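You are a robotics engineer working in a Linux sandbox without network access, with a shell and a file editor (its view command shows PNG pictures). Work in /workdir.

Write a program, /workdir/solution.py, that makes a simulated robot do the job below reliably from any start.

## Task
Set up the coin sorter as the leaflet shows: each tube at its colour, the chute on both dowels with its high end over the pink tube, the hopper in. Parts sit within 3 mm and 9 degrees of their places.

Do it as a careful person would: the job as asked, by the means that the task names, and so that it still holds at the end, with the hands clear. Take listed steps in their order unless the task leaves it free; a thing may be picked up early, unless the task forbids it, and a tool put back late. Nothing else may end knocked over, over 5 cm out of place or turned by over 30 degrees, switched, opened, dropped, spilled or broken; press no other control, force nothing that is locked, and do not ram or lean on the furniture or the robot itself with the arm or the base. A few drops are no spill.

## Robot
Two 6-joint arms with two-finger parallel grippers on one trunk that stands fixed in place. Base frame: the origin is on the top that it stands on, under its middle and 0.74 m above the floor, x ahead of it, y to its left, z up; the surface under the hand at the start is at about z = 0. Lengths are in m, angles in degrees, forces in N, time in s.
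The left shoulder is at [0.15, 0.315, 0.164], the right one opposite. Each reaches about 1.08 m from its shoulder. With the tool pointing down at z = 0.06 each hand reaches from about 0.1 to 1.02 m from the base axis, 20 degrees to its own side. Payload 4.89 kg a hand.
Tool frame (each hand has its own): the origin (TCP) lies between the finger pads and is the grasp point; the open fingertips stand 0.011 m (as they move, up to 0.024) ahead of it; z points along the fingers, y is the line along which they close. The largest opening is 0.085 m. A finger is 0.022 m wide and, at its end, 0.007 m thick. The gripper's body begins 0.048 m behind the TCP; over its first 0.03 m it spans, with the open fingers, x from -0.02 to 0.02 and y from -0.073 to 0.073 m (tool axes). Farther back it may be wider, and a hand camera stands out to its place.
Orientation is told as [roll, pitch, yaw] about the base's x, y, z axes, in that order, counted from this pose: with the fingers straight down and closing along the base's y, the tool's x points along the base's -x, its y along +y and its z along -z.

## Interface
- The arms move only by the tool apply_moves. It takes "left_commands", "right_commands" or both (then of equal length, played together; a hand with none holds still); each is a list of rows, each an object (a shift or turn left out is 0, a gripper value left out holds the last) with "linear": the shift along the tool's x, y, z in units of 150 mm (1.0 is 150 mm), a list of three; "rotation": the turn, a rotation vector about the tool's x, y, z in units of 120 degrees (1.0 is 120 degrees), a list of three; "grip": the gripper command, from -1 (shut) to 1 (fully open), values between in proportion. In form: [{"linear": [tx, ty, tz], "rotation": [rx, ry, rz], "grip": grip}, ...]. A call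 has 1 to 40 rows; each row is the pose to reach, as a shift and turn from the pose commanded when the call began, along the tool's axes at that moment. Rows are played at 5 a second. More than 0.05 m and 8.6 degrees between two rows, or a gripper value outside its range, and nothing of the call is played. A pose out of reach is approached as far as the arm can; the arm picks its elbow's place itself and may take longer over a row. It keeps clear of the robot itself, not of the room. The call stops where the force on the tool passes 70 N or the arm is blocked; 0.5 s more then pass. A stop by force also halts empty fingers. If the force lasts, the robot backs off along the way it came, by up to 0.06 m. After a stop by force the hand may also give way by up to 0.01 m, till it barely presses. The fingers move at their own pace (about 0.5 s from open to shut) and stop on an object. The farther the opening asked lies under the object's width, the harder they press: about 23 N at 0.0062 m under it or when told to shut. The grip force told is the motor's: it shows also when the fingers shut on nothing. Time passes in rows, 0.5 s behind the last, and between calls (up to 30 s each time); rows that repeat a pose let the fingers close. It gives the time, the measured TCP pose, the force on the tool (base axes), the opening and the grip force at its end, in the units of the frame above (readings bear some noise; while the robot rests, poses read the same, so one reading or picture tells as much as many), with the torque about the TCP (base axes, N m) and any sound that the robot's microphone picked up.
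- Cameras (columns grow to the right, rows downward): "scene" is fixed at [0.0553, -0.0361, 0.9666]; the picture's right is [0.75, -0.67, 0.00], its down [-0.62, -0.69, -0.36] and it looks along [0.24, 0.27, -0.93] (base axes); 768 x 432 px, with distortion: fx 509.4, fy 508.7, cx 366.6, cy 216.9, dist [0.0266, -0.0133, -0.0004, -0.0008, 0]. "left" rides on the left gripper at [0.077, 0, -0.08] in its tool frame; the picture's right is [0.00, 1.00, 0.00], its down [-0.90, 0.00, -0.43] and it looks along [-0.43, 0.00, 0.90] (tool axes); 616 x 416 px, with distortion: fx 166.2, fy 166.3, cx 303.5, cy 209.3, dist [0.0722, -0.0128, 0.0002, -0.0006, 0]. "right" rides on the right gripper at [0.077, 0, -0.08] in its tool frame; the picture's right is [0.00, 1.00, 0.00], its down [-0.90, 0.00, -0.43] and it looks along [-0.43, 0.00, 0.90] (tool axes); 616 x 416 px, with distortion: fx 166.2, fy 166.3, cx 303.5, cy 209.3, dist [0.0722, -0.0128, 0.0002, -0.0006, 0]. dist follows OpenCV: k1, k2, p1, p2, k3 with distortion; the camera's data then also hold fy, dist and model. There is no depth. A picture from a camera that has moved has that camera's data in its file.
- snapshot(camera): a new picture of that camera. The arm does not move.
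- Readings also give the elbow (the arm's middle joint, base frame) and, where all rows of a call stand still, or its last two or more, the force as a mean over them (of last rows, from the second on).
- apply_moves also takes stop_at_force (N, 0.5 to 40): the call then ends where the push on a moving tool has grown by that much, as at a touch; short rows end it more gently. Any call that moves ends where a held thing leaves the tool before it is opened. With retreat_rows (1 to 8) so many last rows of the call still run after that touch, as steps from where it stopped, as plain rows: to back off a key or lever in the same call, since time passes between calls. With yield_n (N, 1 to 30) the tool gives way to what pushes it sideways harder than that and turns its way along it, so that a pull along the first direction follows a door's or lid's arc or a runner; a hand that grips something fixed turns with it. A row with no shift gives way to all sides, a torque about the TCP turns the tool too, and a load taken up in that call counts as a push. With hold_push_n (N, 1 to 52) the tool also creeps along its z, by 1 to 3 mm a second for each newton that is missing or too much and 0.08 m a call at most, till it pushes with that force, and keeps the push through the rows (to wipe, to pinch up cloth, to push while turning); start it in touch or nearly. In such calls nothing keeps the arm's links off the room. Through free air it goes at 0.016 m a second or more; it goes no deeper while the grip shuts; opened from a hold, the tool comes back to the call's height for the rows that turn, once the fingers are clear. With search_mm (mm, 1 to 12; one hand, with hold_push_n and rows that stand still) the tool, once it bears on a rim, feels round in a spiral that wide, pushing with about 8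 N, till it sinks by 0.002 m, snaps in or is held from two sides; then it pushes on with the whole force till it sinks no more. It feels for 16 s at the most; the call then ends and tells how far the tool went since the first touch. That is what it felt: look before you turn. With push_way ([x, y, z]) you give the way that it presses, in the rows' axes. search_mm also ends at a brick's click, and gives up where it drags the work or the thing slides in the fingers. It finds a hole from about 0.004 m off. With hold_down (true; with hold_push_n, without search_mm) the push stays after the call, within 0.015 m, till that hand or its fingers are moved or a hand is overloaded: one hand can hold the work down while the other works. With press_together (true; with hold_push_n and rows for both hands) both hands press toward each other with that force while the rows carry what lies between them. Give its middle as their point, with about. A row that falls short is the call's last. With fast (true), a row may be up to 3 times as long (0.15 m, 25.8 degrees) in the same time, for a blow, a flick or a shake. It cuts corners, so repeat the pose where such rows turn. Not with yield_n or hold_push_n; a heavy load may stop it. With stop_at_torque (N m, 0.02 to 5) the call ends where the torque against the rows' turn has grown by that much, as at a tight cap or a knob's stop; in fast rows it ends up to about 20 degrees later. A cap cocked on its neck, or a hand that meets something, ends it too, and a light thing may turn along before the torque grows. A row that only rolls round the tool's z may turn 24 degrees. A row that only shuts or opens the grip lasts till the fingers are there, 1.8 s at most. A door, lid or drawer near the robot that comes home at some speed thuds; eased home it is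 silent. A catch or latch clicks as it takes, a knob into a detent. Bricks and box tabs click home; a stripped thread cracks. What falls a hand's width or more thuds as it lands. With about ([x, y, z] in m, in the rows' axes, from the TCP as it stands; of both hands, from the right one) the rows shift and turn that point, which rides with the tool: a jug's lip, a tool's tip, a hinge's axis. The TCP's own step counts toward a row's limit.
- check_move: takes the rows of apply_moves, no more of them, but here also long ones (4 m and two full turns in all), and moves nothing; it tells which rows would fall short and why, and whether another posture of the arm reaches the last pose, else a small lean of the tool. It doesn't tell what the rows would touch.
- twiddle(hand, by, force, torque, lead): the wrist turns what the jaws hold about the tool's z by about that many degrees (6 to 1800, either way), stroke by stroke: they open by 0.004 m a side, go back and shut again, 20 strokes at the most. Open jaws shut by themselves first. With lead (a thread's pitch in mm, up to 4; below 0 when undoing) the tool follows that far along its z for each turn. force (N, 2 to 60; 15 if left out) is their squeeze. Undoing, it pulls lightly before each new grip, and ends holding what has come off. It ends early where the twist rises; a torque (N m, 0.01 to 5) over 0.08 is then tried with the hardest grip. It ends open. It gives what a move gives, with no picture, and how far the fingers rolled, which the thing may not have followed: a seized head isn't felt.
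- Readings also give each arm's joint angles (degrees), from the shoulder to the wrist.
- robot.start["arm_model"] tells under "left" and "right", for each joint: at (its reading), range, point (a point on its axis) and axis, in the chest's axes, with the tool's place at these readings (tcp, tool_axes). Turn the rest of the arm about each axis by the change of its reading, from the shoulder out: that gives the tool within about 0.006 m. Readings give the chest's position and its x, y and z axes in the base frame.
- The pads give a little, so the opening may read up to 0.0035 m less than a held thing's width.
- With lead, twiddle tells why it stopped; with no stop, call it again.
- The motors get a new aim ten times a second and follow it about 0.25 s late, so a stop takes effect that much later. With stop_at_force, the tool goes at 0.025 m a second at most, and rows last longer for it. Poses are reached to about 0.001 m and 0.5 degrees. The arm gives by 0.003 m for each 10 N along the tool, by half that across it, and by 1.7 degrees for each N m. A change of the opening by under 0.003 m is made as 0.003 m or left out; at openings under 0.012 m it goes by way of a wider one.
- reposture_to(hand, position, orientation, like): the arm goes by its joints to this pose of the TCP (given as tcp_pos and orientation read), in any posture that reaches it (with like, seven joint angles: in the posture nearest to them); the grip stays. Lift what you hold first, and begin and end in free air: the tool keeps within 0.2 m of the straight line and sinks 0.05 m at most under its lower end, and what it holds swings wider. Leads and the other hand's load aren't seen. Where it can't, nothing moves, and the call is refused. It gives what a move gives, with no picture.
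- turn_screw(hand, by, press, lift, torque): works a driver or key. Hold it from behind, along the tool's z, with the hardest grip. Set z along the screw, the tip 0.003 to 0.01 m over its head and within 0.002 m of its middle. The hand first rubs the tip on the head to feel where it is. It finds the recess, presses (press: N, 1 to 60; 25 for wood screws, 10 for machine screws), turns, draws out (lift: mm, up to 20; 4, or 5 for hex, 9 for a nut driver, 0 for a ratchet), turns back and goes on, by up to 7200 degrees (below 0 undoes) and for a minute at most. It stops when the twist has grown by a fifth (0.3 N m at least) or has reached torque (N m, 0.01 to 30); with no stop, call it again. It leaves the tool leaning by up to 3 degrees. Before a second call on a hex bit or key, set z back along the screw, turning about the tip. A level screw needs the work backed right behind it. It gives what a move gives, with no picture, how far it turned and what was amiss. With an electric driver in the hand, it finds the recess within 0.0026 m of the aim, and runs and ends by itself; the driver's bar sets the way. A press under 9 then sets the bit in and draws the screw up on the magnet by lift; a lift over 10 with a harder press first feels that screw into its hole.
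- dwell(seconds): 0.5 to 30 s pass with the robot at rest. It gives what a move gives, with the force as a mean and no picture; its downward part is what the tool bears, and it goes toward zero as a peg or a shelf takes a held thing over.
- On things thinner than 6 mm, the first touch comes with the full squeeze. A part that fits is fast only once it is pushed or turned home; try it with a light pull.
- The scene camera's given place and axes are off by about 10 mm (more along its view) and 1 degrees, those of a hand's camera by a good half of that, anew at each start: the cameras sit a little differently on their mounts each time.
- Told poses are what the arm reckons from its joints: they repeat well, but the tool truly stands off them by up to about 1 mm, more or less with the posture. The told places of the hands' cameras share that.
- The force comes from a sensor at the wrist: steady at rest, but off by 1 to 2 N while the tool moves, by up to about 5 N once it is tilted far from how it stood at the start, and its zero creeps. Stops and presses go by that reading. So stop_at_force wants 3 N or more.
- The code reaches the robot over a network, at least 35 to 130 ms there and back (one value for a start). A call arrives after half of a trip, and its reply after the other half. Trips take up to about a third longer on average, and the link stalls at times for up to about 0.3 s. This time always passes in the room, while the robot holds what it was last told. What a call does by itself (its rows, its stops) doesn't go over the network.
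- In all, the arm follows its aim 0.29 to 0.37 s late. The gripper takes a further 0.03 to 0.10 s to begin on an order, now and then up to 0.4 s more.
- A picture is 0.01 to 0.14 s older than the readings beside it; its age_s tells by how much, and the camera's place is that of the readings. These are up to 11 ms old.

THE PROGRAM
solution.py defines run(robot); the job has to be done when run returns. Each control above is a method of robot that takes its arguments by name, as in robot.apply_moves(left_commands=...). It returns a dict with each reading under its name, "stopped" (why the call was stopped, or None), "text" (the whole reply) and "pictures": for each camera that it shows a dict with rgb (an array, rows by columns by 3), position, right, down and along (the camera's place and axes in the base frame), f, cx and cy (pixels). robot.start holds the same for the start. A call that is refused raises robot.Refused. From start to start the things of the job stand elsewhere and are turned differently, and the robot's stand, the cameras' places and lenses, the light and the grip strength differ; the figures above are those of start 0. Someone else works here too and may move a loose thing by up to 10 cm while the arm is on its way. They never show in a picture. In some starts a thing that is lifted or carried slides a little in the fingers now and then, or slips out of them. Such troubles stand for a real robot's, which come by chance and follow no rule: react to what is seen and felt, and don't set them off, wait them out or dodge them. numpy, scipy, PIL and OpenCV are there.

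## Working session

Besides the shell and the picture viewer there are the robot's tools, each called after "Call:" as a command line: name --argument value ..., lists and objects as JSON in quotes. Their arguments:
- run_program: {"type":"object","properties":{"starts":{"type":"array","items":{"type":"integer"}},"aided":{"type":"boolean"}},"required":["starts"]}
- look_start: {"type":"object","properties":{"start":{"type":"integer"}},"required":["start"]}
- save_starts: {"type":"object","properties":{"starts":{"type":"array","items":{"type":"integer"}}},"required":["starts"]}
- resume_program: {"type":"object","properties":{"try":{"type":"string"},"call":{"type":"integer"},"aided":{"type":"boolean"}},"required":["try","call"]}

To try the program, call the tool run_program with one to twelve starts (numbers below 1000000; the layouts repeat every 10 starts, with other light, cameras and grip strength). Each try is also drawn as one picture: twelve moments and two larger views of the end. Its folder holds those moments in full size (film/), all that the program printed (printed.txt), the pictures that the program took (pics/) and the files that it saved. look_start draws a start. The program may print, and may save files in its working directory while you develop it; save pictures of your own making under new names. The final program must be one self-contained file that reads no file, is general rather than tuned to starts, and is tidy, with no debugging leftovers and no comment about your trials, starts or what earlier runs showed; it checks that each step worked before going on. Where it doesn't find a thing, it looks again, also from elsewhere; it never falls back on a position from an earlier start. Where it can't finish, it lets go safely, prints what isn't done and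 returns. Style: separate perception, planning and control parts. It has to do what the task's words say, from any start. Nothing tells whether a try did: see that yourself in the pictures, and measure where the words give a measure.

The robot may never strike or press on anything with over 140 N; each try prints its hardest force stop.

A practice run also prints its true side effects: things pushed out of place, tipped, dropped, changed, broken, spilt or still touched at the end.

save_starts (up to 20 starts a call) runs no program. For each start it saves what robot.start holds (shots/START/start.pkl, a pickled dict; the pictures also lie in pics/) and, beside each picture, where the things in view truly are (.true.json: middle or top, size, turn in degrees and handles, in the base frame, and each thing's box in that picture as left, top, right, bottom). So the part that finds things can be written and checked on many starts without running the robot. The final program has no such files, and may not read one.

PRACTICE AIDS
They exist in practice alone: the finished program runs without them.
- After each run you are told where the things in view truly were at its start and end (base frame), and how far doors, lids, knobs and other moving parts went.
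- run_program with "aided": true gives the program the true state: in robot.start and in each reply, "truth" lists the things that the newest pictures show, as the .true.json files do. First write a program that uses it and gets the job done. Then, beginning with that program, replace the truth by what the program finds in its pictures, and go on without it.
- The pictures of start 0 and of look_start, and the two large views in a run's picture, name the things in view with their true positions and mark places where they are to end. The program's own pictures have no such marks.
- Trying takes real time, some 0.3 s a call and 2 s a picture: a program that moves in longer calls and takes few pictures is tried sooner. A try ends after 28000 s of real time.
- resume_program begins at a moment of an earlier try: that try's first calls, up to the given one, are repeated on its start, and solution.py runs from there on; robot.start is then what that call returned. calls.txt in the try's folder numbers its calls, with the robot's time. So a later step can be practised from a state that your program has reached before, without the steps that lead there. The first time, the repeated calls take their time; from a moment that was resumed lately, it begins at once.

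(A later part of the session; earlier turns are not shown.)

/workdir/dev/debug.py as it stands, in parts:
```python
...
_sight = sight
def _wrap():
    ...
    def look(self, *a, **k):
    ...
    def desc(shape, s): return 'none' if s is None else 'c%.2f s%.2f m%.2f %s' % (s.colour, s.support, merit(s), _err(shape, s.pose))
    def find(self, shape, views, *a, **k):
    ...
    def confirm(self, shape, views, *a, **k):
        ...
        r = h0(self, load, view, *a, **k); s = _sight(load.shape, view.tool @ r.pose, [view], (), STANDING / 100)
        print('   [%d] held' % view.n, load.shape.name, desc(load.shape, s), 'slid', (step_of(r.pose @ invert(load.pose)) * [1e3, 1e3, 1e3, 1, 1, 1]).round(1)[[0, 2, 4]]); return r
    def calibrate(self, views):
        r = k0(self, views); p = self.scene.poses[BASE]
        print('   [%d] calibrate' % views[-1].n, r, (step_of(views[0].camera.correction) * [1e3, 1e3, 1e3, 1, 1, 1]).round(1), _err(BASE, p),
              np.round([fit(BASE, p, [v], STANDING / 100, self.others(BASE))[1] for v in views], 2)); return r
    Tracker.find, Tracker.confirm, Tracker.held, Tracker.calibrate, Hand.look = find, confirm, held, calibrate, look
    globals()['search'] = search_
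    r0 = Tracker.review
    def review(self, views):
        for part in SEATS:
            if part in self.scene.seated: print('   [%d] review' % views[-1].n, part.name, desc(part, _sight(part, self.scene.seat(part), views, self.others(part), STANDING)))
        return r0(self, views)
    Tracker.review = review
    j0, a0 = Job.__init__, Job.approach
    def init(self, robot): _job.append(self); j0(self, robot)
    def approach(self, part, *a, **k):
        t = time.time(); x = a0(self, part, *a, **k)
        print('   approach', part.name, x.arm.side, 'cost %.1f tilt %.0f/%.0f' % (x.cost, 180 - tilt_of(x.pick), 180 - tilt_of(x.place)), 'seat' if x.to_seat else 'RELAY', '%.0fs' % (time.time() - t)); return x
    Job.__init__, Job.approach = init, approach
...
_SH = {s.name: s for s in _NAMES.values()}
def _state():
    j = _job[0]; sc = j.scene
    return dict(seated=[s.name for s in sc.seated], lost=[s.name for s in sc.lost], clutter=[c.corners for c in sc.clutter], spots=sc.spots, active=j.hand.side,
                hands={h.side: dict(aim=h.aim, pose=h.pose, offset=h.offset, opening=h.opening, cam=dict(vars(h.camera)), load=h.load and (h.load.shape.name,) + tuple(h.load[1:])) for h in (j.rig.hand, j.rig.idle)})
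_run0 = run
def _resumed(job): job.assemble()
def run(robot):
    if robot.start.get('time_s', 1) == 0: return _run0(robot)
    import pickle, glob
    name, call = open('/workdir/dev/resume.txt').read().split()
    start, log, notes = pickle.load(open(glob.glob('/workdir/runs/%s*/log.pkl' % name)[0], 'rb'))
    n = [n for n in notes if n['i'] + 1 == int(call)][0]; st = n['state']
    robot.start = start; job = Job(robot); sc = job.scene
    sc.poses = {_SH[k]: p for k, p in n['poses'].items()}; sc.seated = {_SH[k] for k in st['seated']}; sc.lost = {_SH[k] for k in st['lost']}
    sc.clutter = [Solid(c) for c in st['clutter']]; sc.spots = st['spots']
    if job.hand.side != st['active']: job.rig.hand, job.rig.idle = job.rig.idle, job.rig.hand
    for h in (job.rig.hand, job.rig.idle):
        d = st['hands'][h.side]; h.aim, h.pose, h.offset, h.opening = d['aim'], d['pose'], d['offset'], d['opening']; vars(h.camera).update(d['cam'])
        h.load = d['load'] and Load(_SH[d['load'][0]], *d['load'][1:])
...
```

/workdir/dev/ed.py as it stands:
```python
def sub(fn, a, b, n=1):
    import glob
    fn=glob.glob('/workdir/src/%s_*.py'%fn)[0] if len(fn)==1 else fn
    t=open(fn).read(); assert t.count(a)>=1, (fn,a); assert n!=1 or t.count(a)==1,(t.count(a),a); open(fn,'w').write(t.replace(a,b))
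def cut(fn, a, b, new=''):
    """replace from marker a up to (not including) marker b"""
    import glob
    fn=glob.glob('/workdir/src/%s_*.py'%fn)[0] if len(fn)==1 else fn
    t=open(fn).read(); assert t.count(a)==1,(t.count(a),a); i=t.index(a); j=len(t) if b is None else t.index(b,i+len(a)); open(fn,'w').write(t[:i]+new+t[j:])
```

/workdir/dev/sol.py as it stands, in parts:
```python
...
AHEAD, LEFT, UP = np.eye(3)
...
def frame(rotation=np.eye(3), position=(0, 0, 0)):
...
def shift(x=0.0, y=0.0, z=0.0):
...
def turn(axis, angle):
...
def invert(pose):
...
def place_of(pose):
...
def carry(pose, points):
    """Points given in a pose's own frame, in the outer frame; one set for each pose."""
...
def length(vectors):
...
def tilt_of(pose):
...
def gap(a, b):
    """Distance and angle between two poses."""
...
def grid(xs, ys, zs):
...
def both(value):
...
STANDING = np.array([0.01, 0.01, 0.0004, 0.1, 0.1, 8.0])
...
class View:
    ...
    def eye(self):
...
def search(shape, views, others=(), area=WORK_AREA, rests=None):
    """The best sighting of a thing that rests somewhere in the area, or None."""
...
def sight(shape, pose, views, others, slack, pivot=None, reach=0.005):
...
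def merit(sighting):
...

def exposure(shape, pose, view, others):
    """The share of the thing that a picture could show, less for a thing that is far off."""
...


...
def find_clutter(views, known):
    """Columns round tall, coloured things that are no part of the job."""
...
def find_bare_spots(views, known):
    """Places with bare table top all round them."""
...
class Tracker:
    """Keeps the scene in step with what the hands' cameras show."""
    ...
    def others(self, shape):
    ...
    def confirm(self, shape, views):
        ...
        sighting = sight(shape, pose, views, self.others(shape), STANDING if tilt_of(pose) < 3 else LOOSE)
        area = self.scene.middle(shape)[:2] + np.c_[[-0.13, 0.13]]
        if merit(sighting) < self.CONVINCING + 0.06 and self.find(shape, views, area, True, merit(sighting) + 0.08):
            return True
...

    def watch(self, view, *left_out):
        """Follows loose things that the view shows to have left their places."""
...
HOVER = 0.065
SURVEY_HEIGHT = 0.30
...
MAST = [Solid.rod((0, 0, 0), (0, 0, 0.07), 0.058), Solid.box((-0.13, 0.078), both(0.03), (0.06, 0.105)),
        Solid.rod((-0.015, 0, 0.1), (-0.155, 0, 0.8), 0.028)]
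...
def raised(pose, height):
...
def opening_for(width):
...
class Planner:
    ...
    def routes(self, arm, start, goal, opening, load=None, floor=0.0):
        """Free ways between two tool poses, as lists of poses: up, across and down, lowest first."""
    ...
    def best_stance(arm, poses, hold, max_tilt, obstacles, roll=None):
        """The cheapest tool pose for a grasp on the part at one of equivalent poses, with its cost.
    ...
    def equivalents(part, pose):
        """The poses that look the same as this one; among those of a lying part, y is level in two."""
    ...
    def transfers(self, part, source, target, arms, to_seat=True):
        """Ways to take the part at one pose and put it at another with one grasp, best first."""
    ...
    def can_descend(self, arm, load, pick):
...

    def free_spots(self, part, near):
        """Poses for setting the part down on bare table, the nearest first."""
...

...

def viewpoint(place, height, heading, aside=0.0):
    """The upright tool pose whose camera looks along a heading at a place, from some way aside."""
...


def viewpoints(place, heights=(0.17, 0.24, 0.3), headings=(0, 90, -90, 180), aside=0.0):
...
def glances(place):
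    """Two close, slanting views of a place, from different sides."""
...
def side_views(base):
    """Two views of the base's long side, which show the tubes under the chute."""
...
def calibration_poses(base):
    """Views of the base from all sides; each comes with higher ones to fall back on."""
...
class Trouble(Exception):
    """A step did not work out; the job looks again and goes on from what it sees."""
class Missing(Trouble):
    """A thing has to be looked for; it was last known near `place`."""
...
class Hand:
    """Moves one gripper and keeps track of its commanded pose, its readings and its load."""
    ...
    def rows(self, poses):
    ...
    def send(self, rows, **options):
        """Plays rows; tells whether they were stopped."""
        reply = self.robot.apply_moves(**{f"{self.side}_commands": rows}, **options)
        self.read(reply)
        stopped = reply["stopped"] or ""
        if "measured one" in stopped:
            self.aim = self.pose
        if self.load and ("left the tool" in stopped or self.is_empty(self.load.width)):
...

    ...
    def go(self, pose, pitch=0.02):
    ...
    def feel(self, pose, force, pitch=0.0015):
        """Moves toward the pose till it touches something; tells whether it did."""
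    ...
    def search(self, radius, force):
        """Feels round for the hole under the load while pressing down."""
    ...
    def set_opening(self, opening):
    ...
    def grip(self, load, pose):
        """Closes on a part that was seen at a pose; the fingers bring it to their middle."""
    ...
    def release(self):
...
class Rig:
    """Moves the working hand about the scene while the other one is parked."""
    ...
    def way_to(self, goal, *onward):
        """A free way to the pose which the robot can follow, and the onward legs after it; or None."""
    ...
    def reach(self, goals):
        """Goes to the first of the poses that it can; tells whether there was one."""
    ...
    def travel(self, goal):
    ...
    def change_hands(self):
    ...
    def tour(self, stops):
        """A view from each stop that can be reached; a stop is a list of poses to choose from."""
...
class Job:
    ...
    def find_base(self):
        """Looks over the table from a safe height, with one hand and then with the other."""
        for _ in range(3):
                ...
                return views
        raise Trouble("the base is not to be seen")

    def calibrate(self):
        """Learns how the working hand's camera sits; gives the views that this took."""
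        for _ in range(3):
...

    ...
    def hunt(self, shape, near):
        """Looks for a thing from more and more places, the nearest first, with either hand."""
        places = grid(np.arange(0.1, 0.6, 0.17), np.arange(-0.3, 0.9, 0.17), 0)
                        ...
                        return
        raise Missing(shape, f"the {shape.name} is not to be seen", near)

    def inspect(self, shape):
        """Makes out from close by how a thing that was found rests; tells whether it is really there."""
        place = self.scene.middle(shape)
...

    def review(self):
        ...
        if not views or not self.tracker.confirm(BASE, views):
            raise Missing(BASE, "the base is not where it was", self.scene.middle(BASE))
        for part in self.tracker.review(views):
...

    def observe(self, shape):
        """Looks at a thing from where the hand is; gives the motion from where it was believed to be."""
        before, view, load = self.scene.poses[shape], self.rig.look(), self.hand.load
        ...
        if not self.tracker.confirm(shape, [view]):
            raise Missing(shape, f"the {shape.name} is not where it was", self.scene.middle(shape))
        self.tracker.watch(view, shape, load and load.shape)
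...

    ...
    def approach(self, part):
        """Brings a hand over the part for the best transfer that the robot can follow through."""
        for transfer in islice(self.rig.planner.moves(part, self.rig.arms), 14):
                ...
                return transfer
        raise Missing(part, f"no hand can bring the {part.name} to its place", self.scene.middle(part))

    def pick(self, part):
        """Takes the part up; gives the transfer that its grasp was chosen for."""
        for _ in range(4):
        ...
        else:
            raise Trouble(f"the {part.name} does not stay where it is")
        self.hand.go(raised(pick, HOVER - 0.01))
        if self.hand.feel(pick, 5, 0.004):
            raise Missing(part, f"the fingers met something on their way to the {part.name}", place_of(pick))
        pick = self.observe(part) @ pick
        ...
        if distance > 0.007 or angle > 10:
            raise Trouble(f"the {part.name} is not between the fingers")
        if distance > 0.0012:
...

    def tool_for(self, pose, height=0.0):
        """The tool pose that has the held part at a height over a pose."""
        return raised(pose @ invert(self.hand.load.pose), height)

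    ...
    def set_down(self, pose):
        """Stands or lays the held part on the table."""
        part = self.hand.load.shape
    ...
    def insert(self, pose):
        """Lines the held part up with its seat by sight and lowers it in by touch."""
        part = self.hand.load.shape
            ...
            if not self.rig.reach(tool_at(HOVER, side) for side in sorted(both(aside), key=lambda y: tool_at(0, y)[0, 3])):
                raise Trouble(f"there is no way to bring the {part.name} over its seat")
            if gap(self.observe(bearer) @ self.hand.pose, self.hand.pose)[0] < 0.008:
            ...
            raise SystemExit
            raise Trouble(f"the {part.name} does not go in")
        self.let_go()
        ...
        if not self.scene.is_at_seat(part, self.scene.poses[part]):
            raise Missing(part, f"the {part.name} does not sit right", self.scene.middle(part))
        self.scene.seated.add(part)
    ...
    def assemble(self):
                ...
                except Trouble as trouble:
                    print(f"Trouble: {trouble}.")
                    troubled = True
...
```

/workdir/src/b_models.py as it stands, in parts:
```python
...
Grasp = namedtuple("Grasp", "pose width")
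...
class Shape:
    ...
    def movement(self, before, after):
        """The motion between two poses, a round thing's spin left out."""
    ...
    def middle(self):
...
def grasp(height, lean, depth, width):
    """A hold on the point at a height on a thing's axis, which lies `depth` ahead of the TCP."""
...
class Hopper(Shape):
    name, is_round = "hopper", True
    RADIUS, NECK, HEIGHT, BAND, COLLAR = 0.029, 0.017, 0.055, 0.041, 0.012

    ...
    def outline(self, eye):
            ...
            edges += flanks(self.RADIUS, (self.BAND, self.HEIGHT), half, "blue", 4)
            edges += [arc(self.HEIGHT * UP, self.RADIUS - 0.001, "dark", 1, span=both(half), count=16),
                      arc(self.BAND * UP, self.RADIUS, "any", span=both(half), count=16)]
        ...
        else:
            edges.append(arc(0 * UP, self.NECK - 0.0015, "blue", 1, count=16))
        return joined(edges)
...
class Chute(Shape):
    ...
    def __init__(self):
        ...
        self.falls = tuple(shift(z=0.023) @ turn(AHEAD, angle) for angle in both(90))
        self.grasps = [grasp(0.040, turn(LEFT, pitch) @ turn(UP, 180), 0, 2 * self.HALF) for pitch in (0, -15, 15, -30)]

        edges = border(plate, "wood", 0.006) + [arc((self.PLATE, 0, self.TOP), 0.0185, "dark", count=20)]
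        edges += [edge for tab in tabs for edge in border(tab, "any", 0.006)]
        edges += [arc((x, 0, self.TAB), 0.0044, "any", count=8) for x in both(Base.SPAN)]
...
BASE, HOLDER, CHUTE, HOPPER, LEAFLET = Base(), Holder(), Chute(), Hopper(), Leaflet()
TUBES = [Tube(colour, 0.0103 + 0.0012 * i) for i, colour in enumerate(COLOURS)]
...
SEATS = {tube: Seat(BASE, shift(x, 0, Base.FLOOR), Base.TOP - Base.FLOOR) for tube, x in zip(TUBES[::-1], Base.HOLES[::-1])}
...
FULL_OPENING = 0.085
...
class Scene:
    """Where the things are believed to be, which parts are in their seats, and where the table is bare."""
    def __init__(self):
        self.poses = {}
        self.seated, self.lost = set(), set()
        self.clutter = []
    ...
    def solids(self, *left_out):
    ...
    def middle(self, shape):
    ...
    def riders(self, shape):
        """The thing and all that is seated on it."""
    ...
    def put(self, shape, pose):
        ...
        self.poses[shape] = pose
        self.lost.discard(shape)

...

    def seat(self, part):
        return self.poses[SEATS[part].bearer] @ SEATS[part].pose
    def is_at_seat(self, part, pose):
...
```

```bash
cd /workdir && python - <<'E'
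import sys; sys.path.insert(0,'/workdir/dev')
from ed import *
sub('b','RADIUS, NECK, HEIGHT, BAND, COLLAR = 0.029, 0.017, 0.055, 0.041, 0.012','RADIUS, NECK, HEIGHT, BAND, COLLAR = 0.0293, 0.0175, 0.055, 0.041, 0.012')
sub('b','self.RADIUS - 0.001, "dark", 1,','self.RADIUS - 0.0015, "dark", 1,')
sub('b','self.NECK - 0.0015, "blue", 1','self.NECK - 0.002, "blue", 1')
sub('b','''for pitch in (0, -15, 15, -30)]
''','''for pitch in (0, -15, 15, -30)]
        self.grasps += [grasp(0, shift(self.PLATE, 0, 0.090) @ turn(UP, spin) @ turn(LEFT, pitch), 0.014, 0.048)
                        for spin, pitch in product(both(90), both(45))]
''')
sub('c','''    def review(self, views):
        """The seated parts that the views do not show in their seats."""
        def sits(part):
            sighting = sight(part, self.scene.seat(part), views, self.others(part), STANDING)
            return merit(sighting) > self.CONVINCING and self.scene.is_at_seat(part, sighting.pose)

        return [part for part in SEATS if part in self.scene.seated and not sits(part)]
''','''    def sits(self, part, views):
        """Whether the views show the part in its seat."""
        sighting = sight(part, self.scene.seat(part), views, self.others(part), STANDING)
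        return merit(sighting) > self.CONVINCING and self.scene.is_at_seat(part, sighting.pose)
''')
cut('dev/debug.py','    r0 = Tracker.review','    j0, a0 =','''    r0 = Tracker.sits
    def sits(self, part, views):
        r = r0(self, part, views)
        print('   [%d] sits' % views[-1].n, part.name, r, desc(part, _sight(part, self.scene.seat(part), views, self.others(part), STANDING)))
        return r
    Tracker.sits = sits
''')
sub('e','''        reply = self.robot.apply_moves(**{f"{self.side}_commands": rows}, **options)
''','''        try:
            reply = self.robot.apply_moves(**{f"{self.side}_commands": rows}, **options)
        except self.robot.Refused as refusal:
            raise Trouble(f"the robot refused a move ({refusal})") from refusal
''')
cut('d','    def free_spots(self','def viewpoint(','''    def free_places(self, part, rest, near):
        """Poses in which the part would rest on bare table with room round it, the nearest first."""
        spots, skin = self.scene.spots, part.skin[::7] - part.middle
        centred = shift(*-carry(rest, part.middle) * (1, 1, 0)) @ rest
        upright = tilt_of(rest) < 1
        poses = frame(position=spots)[:, None] @ turn(UP, np.arange(0, 1 if upright and part.is_round else 360, 45)) @ centred
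        poses = poses.reshape(-1, 4, 4)
        poses = poses[np.argsort(length(place_of(poses) - near))]
        for solid in self.scene.solids(part) + self.scene.clutter + MAST + [arm.foot for arm in self.arms]:
            poses = poses[solid.distance(carry(poses, skin + part.middle)).min(1) > 0.03]
        ends = carry(poses, part.skin[[part.skin[:, 0].argmin(), part.skin[:, 0].argmax()]])
        return poses[np.all(length(ends[:, :, None, :2] - spots[:, :2]).min(2, initial=1) < 0.04, 1)]

    def resting_places(self, arm, load, tool):
        """Poses on bare table at which a held part can be put down."""
        part, held = load.shape, tool @ load.pose
        obstacles, hold = self.obstacles(arm, part), Grasp(invert(load.pose), load.width)
        for rest in (np.eye(4), part.falls[0]):
            for pose in self.free_places(part, rest, place_of(held))[:60:2]:
                place = self.best_stance(arm, self.equivalents(part, pose), hold, 60, obstacles)[1]
                if place is not None:
                    yield place @ load.pose

    def moves(self, part, arms):
        """Transfers that bring the part to its seat, then such that set it down where it is easier to take."""
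        source, seat = self.scene.poses[part], self.scene.seat(part)
        yield from self.transfers(part, source, seat, arms)
        between = place_of(source) + 0.3 * (place_of(seat) - place_of(source))
        for rest in (np.eye(4), part.falls[0]):
            for pose in self.free_places(part, rest, between)[:60:3]:
                relays = self.transfers(part, source, pose, arms, False)
                if relays and (tilt_of(rest) > 1 or self.transfers(part, pose, seat, arms)):
                    yield from relays[:2]


''')
E
cat > src/f_job.py <<'E'


# ======================================================================================
# The job
# ======================================================================================

class Scout:
    """Moves a hand's camera about to find the things and to check on them."""

    def __init__(self, rig, tracker):
        self.rig, self.tracker, self.scene = rig, tracker, tracker.scene

    def find_base(self):
        """Looks over the table from a safe height, with one hand and then with the other."""
        for _ in range(3):
            self.rig.change_hands()
            across = (-0.03, 0.13, 0.29) if self.rig.hand.side == "right" else (0.65, 0.45, 0.2)
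            views = self.rig.tour([viewpoint((x, y), SURVEY_HEIGHT, 0) for x in (0.24, 0.3)] for y in across)
            if views and self.tracker.find(BASE, views):
                self.tracker.find(LEAFLET, views)
                return views
        raise Trouble("the base is not to be seen")

    def calibrate(self):
        """Learns how the working hand's camera sits; gives the views that this took."""
        for _ in range(3):
            views = self.rig.tour(calibration_poses(self.scene.poses[BASE]))
            if len(views) >= 2 and self.tracker.calibrate(views):
                return views
            views = self.rig.tour([viewpoints(self.scene.middle(BASE), (0.24, SURVEY_HEIGHT))])
            if views:
                self.tracker.confirm(BASE, views)
        raise Trouble(f"the {self.rig.hand.side} camera gives no steady view of the base")

    def use(self, arm):
        """Makes this arm the working one, with its camera ready."""
        if arm is not self.rig.hand.arm:
            self.rig.change_hands()
        if self.rig.hand.camera.cast is None:
            self.rig.tour([viewpoints(self.scene.middle(BASE), (SURVEY_HEIGHT,))])
        if not self.rig.hand.camera.is_calibrated:
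            self.calibrate()

    def survey(self):
        views = self.find_base()
        views += self.calibrate()
        x, y, _ = self.scene.middle(BASE)
        views += self.rig.tour(viewpoints((x - back, y + aside), (0.2, SURVEY_HEIGHT))
                               for back, aside in ((0.05, 0.24), (0.2, 0.12), (0.2, -0.05), (0.12, -0.24)))
        for shape in (LEAFLET, HOLDER, CHUTE, HOPPER, *TUBES[::-1]):
            self.tracker.find(shape, views)
        self.scene.clutter = find_clutter(views, self.scene.solids())
        self.scene.spots = find_bare_spots(views, self.scene.solids())
        for part in set(SEATS) - set(self.scene.poses):
            self.scene.lose(part, (x - 0.15, y))

    def hunt(self, shape):
        """Looks for a thing from more and more places, the nearest first, with either hand."""
        near = self.scene.lost[shape]
        places = grid(np.arange(0.1, 0.6, 0.17), np.arange(-0.3, 0.9, 0.17), 0)[:, :2]
        places = [near] + sorted(places, key=lambda place: length(place - near))
        for batch in (places[:5], places[5:]):
            for arm in self.rig.arms:
                self.use(arm)
                self.rig.hand.set_opening(FULL_OPENING)
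                views = []
                for place in batch:
                    if self.rig.reach(viewpoints(place, aside=0.04)):
                        views = views[-1:] + [self.rig.look()]
                        self.tracker.watch(views[-1])
                        if self.tracker.find(shape, views, fallen=True) and self.inspect(shape):
                            return
        raise Missing(shape, f"the {shape.name} is not to be seen", near)

    def inspect(self, shape):
        """Makes out from close by how a thing that was found rests; tells whether it is really there."""
        place = self.scene.middle(shape)
        views = self.rig.tour(side_views(self.scene.poses[BASE]) if shape is BASE else glances(place))
        for view in views:
            self.tracker.watch(view, shape)
        if views and not self.tracker.find(shape, views, around(place, 0.05), fallen=True):
            self.scene.lose(shape, place)
        elif views and shape in SEATS and length(place_of(self.scene.poses[shape] - self.scene.seat(shape))) < 0.02:
            if self.tracker.confirm(SEATS[shape].bearer, views) and self.tracker.sits(shape, views):
                self.scene.settle(shape)
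        return shape not in self.scene.lost

    def review(self, parts):
        """Checks from the side and from above that parts still sit right."""
        self.rig.hand.set_opening(FULL_OPENING)
        stops = side_views(self.scene.poses[BASE])
        if HOPPER in parts:
            stops += [viewpoints(self.scene.middle(HOPPER), (0.27, 0.32), aside=0.06)]
        views = self.rig.tour(stops)
        if not views or not self.tracker.confirm(BASE, views):
            raise Missing(BASE, "the base is not where it was", self.scene.middle(BASE))
        for part in parts:
            if not self.tracker.sits(part, views):
                raise Missing(part, f"the {part.name} does not sit right", self.scene.middle(part))

    def check_load(self):
        hand = self.rig.hand
        view = self.rig.look()
        if hand.load:
            hand.load = self.tracker.held(hand.load, view)
        return view

    def observe(self, shape):
        """Looks at a thing from where the hand is; gives the motion from where it was believed to be."""
        before, view, load = self.scene.poses[shape], self.check_load(), self.rig.hand.load
        if not self.tracker.confirm(shape, [view]):
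            missing = BASE if shape in self.scene.seated else shape
            raise Missing(missing, f"the {shape.name} is not where it was", self.scene.middle(missing))
        self.tracker.watch(view, shape, load and load.shape)
        return shape.movement(before, self.scene.poses[shape])


class Job:
    """Takes each part to its seat in the leaflet's order, and mends what goes wrong on the way."""

    ROUNDS_PER_PART = 9

    def __init__(self, robot):
        self.scene = Scene()
        self.tracker = Tracker(self.scene)
        self.rig = Rig(robot, self.scene)
        self.planner, self.scout = self.rig.planner, Scout(self.rig, self.tracker)
        self.is_surveyed = self.is_checked = False

    @property
    def hand(self):
        return self.rig.hand

    def tool_for(self, pose, height=0.0):
        """The tool pose that has the held part at a height over a pose."""
        return raised(pose @ invert(self.hand.load.pose), height)

    def approach(self, part):
        """Brings a hand over the part for the best transfer that the robot can follow through."""
        for transfer in islice(self.planner.moves(part, self.rig.arms), 14):
            _, arm, load, pick, place, _ = transfer
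            over_pick, over_place = raised(pick, HOVER), raised(place, HOVER)
            carrying = next(self.planner.routes(arm, over_pick, over_place, load.width, load), None)
            if carrying is None:
                continue
            self.scout.use(arm)
            self.hand.set_opening(opening_for(load.width))
            way = self.rig.way_to(over_pick, np.array([pick, over_pick]), np.concatenate([carrying, [place]]))
            if way is not None:
                self.hand.follow(way)
                return transfer
        raise Missing(part, f"no hand can bring the {part.name} to its place", self.scene.middle(part))

    def pick(self, part):
        """Takes the part up; gives the transfer that its grasp was chosen for."""
        for _ in range(4):
            transfer = self.approach(part)
            pick = self.scout.observe(part) @ transfer.pick
            distance, angle = gap(pick, transfer.pick)
            if distance < 0.006 and angle < 8 and self.planner.can_descend(self.hand.arm, transfer.load, pick):
                break
        else:
            raise Missing(part, f"the {part.name} does not stay where it is", self.scene.middle(part))
        self.hand.go(raised(pick, HOVER - 0.01))
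        if self.hand.feel(pick, 5, 0.004):
            raise Missing(part, f"the fingers met something on their way to the {part.name}", place_of(pick))
        pick = self.scout.observe(part) @ pick
        distance, angle = gap(pick, self.hand.pose)
        if distance > 0.007 or angle > 10:
            raise Trouble(f"the {part.name} is not between the fingers")
        if distance > 0.0012:
            self.hand.go(pick)
        self.hand.grip(transfer.load, pick @ transfer.load.pose)
        self.hand.go(raised(self.hand.aim, HOVER), 0.01)
        self.scout.check_load()
        return transfer

    def let_go(self):
        self.scene.put(self.hand.load.shape, self.hand.pose @ self.hand.load.pose)
        self.hand.release()
        self.hand.go(raised(self.hand.aim, HOVER), 0.012)

    def set_down(self, pose):
        """Stands or lays the held part on the table."""
        part = self.hand.load.shape
        self.rig.travel(self.tool_for(pose, HOVER))
        self.scout.check_load()
        self.hand.go(self.tool_for(pose, 0.012), 0.012)
        self.hand.feel(self.tool_for(pose, -0.008), 3.5, 0.001)
        self.let_go()
        self.scene.put(part, pose)
        self.scout.observe(part)

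    def insert(self, pose):
        """Lines the held part up with its seat by sight and lowers it in by touch."""
        part = self.hand.load.shape
        bearer, _, depth, aside = SEATS[part]
        on_bearer = invert(self.scene.poses[bearer]) @ pose

        def tool_at(height, side=0.0):
            return self.tool_for(self.scene.poses[bearer] @ shift(y=side) @ on_bearer, height)

        def is_down():
            print(f"   height left {1000 * (self.hand.pose[2, 3] - tool_at(0)[2, 3]):.1f}")
            return self.hand.pose[2, 3] < tool_at(0.0035)[2, 3]

        def line_up():
            for _ in range(3):
                stands = sorted((tool_at(HOVER, side) for side in both(aside)), key=lambda tool: tool[0, 3])
                if not self.rig.reach(stands):
                    raise Trouble(f"there is no way to bring the {part.name} over its seat")
                if gap(self.scout.observe(bearer) @ self.hand.pose, self.hand.pose)[0] < 0.008:
                    break
            self.rig.travel(tool_at(HOVER))
            self.hand.go(tool_at(depth + 0.008), 0.012)
            self.scout.check_load() if aside else self.scout.observe(bearer)
            self.hand.go(tool_at(depth + 0.004))

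        def lower():
            for force in (4, 8):
                self.hand.feel(tool_at(-0.005), force)
                if is_down():
                    return True
            self.hand.search(0.004, 8)
            return is_down()

        for _ in range(3):
            line_up()
            if lower():
                break
            self.hand.go(raised(self.hand.aim, HOVER - depth), 0.008)
            self.scout.check_load()
        else:
            raise Trouble(f"the {part.name} does not go in")
        self.let_go()
        self.scene.settle(part)
        if not self.tracker.sits(part, [self.rig.look()]):
            self.scout.review([part])

    def put_away(self):
        """Frees the hand of its load: on bare table, or else gently on whatever is under it."""
        for pose in islice(self.planner.resting_places(self.hand.arm, self.hand.load, self.hand.pose), 10):
            if self.rig.way_to(self.tool_for(pose, HOVER), self.tool_for(pose)[None]) is not None:
                return self.set_down(pose)
        part = self.hand.load.shape
        for _ in range(4):
            if self.hand.feel(raised(self.hand.aim, -0.07), 3.5):
                break
        self.let_go()
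        self.scene.lose(part, place_of(self.hand.pose))

    def back_off(self):
        """After trouble: lets things come to rest, draws the hand up and empties it."""
        self.hand.rest(1.5)
        if self.hand.pose[2, 3] < 0.25:
            self.hand.go(raised(self.hand.aim, 0.04), 0.01)
        if self.hand.load:
            self.put_away()

    def work_on(self, part):
        """One round of work toward seating the part; with no part left, the last check."""
        if not self.is_surveyed:
            self.scout.survey()
            self.is_surveyed = True
        for shape in sorted(self.scene.lost, key=lambda shape: shape is not BASE):
            if shape in (BASE, part) or not self.rounds[shape]:
                self.scout.hunt(shape)
        if part is None:
            self.scout.review([CHUTE, HOPPER])
            self.is_checked = True
        elif part not in self.scene.seated:
            if part is CHUTE and not self.rounds[part]:
                self.scout.review(TUBES)
            transfer = self.pick(part)
            (self.insert if transfer.to_seat else self.set_down)(transfer.place @ transfer.load.pose)

    def unfinished(self):
        return [part for part in SEATS if part not in self.scene.seated]

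    def assemble(self):
        self.rounds, troubled = Counter(), False
        while not self.is_checked:
            part = next(iter(self.unfinished()), None)
            if self.rounds[part] >= self.ROUNDS_PER_PART:
                return
            print(part and part.name)
            try:
                if troubled:
                    self.back_off()
                troubled = False
                self.work_on(part)
            except Trouble as trouble:
                print(f"Trouble: {trouble}.")
                troubled = True
                if isinstance(trouble, Missing):
                    self.scene.lose(trouble.shape, trouble.place)
            self.rounds[part] += 1

    def finish(self):
        """Leaves the hands empty and clear, and tells how far the job got."""
        for action in ([] if self.is_checked else [self.back_off]) + [self.rig.park]:
            try:
                action()
            except Trouble as trouble:
                print(f"Trouble: {trouble}.")
        if self.is_checked:
            print("The coin sorter is set up.")
        else:
            print("Not done: " + (", ".join(part.name for part in self.unfinished()) or "the last check") + ".")


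def run(robot):
    job = Job(robot)
    job.assemble()
    job.finish()
E
python - <<'E'
import sys; sys.path.insert(0,'/workdir/dev')
from ed import *
sub('b','self.seated, self.lost = set(), set()','self.seated, self.lost = set(), {}')
cut('b','        self.lost.discard(shape)','    def seat(self','''        self.lost.pop(shape, None)

    def lose(self, shape, place):
        """Notes that a thing has to be looked for, starting at a place."""
        self.lost[shape] = np.array(place[:2])
        if shape is not BASE:
            for rider in self.riders(shape):
                self.lost[rider] = self.lost[shape]
                self.seated.discard(rider)
                self.poses.pop(rider, None)

    def settle(self, part):
        self.put(part, self.seat(part))
        self.seated.add(part)

''')
sub('c','''def exposure(''','''def around(place, reach=0.13):
    return place[:2] + np.c_[[-reach, reach]]


def exposure(''')
sub('c','''        area = self.scene.middle(shape)[:2] + np.c_[[-0.13, 0.13]]
''','''        area = around(self.scene.middle(shape))
''')
sub('c','self.scene.middle(shape)[:2] + np.c_[[-0.13, 0.13]]','around(self.scene.middle(shape))')
sub('dev/debug.py','lost=[s.name for s in sc.lost]','lost={s.name: p for s, p in sc.lost.items()}')
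sub('dev/debug.py',"sc.lost = {_SH[k] for k in st['lost']}","sc.lost = {_SH[k]: st['lost'][k] for k in st['lost']}; job.is_surveyed = True")
sub('dev/debug.py','def _resumed(job): job.assemble()','def _resumed(job): job.assemble(); job.finish()')
E
cat > dev/drop.py <<'E'
# practice: opens the fingers somewhere along a carry, once for each listed part
_DROP = globals().get('_DROP', ['purple tube', 'blue tube', 'green tube', 'yellow tube', 'pink tube'])
def _wrap2():
    import time
    f0 = Hand.follow; rnd = np.random.default_rng(int(time.time() * 1000) % 2 ** 31)
    def follow(self, poses):
        if self.load and self.load.shape.name in _DROP and len(poses) > 6 and (len(poses) > 8 or rnd.random() < 0.3):
            part = self.load.shape; _DROP.remove(part.name); k = int(rnd.integers(2, min(len(poses), 38))); rows = self.rows(poses[:k + 1])
            rows[-2]['grip'] = float(2 * (self.load.width + 0.004) / FULL_OPENING - 1); self.load = None
            if 'measured one' not in self.send(rows): self.aim = self.pose
            print('DROPPED', part.name, k, len(poses), place_of(self.pose).round(3))
            raise Missing(part, 'dropped', place_of(self.pose))
        f0(self, poses)
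    Hand.follow = follow
_wrap2()
E
sed -i 's/^    if t.get(.tilt.) or tilt_of(pose) > 1: .*/    if t.get("tilt") or tilt_of(pose) > 1: s += " tilt %.1f\/%s" % (tilt_of(pose), t.get("tilt")) + (" at %s" % t["centre"] if t.get("tilt", 0) > 10 else "")/' dev/debug.py
dev/mk dev/drop.py
```

```text
dev 1870 lines
```

Call:
run_program --starts '[7,8]' --aided true

```text
start 7: the program ran to its end; ended at 547 s after 285 calls; force stops 0; side effects: none; picture: runs/017_start7/film.png
truly, at the start (base frame, m): sorter base middle [0.355, 0.182, 0.051], turned -99.0 degrees; pink coin tube middle [0.234, 0.231, 0.03], turned 24.0 degrees; yellow coin tube middle [0.195, 0.045, 0.03], turned -37.0 degrees; green coin tube middle [0.233, 0.449, 0.03], turned 38.0 degrees; blue coin tube middle [0.082, 0.199, 0.03], turned 155.0 degrees; purple coin tube middle [0.119, 0.252, 0.03], turned -5.0 degrees; coin chute middle [0.377, 0.502, 0.046], turned 104.0 degrees; bottle-top hopper middle [0.332, -0.076, 0.028], turned 58.0 degrees; coin sorter leaflet middle [0.566, 0.222, 0.133], turned -93.0 degrees; pink plug middle [0.352, -0.152, 0.006], turned -90.0 degrees; tube holder middle [0.196, 0.232, 0.007], turned -89.0 degrees; pink lead middle [0.249, -0.2, 0.003]; pink plug middle [0.352, -0.248, 0.006], turned -90.0 degrees
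truly, at the end (base frame, m): sorter base middle [0.355, 0.184, 0.051], turned -99.0 degrees; pink coin tube middle [0.234, 0.231, 0.03], turned 24.0 degrees; yellow coin tube middle [0.195, 0.045, 0.03], turned -37.0 degrees; green coin tube middle [0.233, 0.449, 0.03], turned 38.0 degrees; blue coin tube middle [0.06, 0.122, 0.014], turned 90.0 degrees; purple coin tube middle [0.34, 0.093, 0.048], turned -104.0 degrees; coin chute middle [0.377, 0.502, 0.046], turned 104.0 degrees; bottle-top hopper middle [0.332, -0.076, 0.028], turned 58.0 degrees
blue tube
Trouble: the right hand did not get where it was sent.
blue tube
Trouble: the right hand did not get where it was sent.
blue tube
Trouble: the right hand did not get where it was sent.
blue tube
Not done: blue tube, green tube, yellow tube, pink tube, chute, hopper.
calls 285 pics 67 real 386 cpu 91

start 8: the program ran to its end; ended at 354 s after 160 calls; force stops 0; side effects: none; picture: runs/017_start8/film.png
truly, at the start (base frame, m): sorter base middle [0.336, 0.214, 0.051], turned -92.0 degrees; pink coin tube middle [0.082, 0.197, 0.03], turned 98.0 degrees; yellow coin tube middle [0.149, -0.004, 0.03], turned -125.0 degrees; green coin tube middle [0.124, 0.258, 0.03], turned 106.0 degrees; blue coin tube middle [0.123, 0.13, 0.03], turned -86.0 degrees; purple coin tube middle [0.215, 0.237, 0.035], turned 91.0 degrees; coin chute middle [0.306, 0.433, 0.046], turned -178.0 degrees; bottle-top hopper middle [0.294, -0.058, 0.028], turned -178.0 degrees; coin sorter leaflet middle [0.525, 0.142, 0.133], turned -87.0 degrees; pink plug middle [0.352, -0.152, 0.006], turned -90.0 degrees; pink plug middle [0.352, -0.248, 0.006], turned -90.0 degrees; tube holder middle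 [0.215, 0.183, 0.007], turned -89.0 degrees
truly, at the end (base frame, m): sorter base middle [0.336, 0.214, 0.051], turned -92.0 degrees; pink coin tube middle [0.082, 0.197, 0.03], turned 98.0 degrees; yellow coin tube middle [0.149, -0.004, 0.03], turned -125.0 degrees; green coin tube middle [0.124, 0.258, 0.03], turned 106.0 degrees; blue coin tube middle [0.123, 0.13, 0.03], turned -86.0 degrees; purple coin tube middle [0.262, 0.159, 0.015], turned 17.0 degrees; coin chute middle [0.306, 0.433, 0.046], turned -178.0 degrees; bottle-top hopper middle [0.294, -0.058, 0.028], turned -178.0 degrees
Trouble: no hand can bring the purple tube to its place.
purple tube
Trouble: no hand can bring the purple tube to its place.
purple tube
Trouble: no hand can bring the purple tube to its place.
purple tube
Trouble: no hand can bring the purple tube to its place.
Not done: purple tube, blue tube, green tube, yellow tube, pink tube, chute, hopper.
calls 160 pics 40 real 272 cpu 105
```

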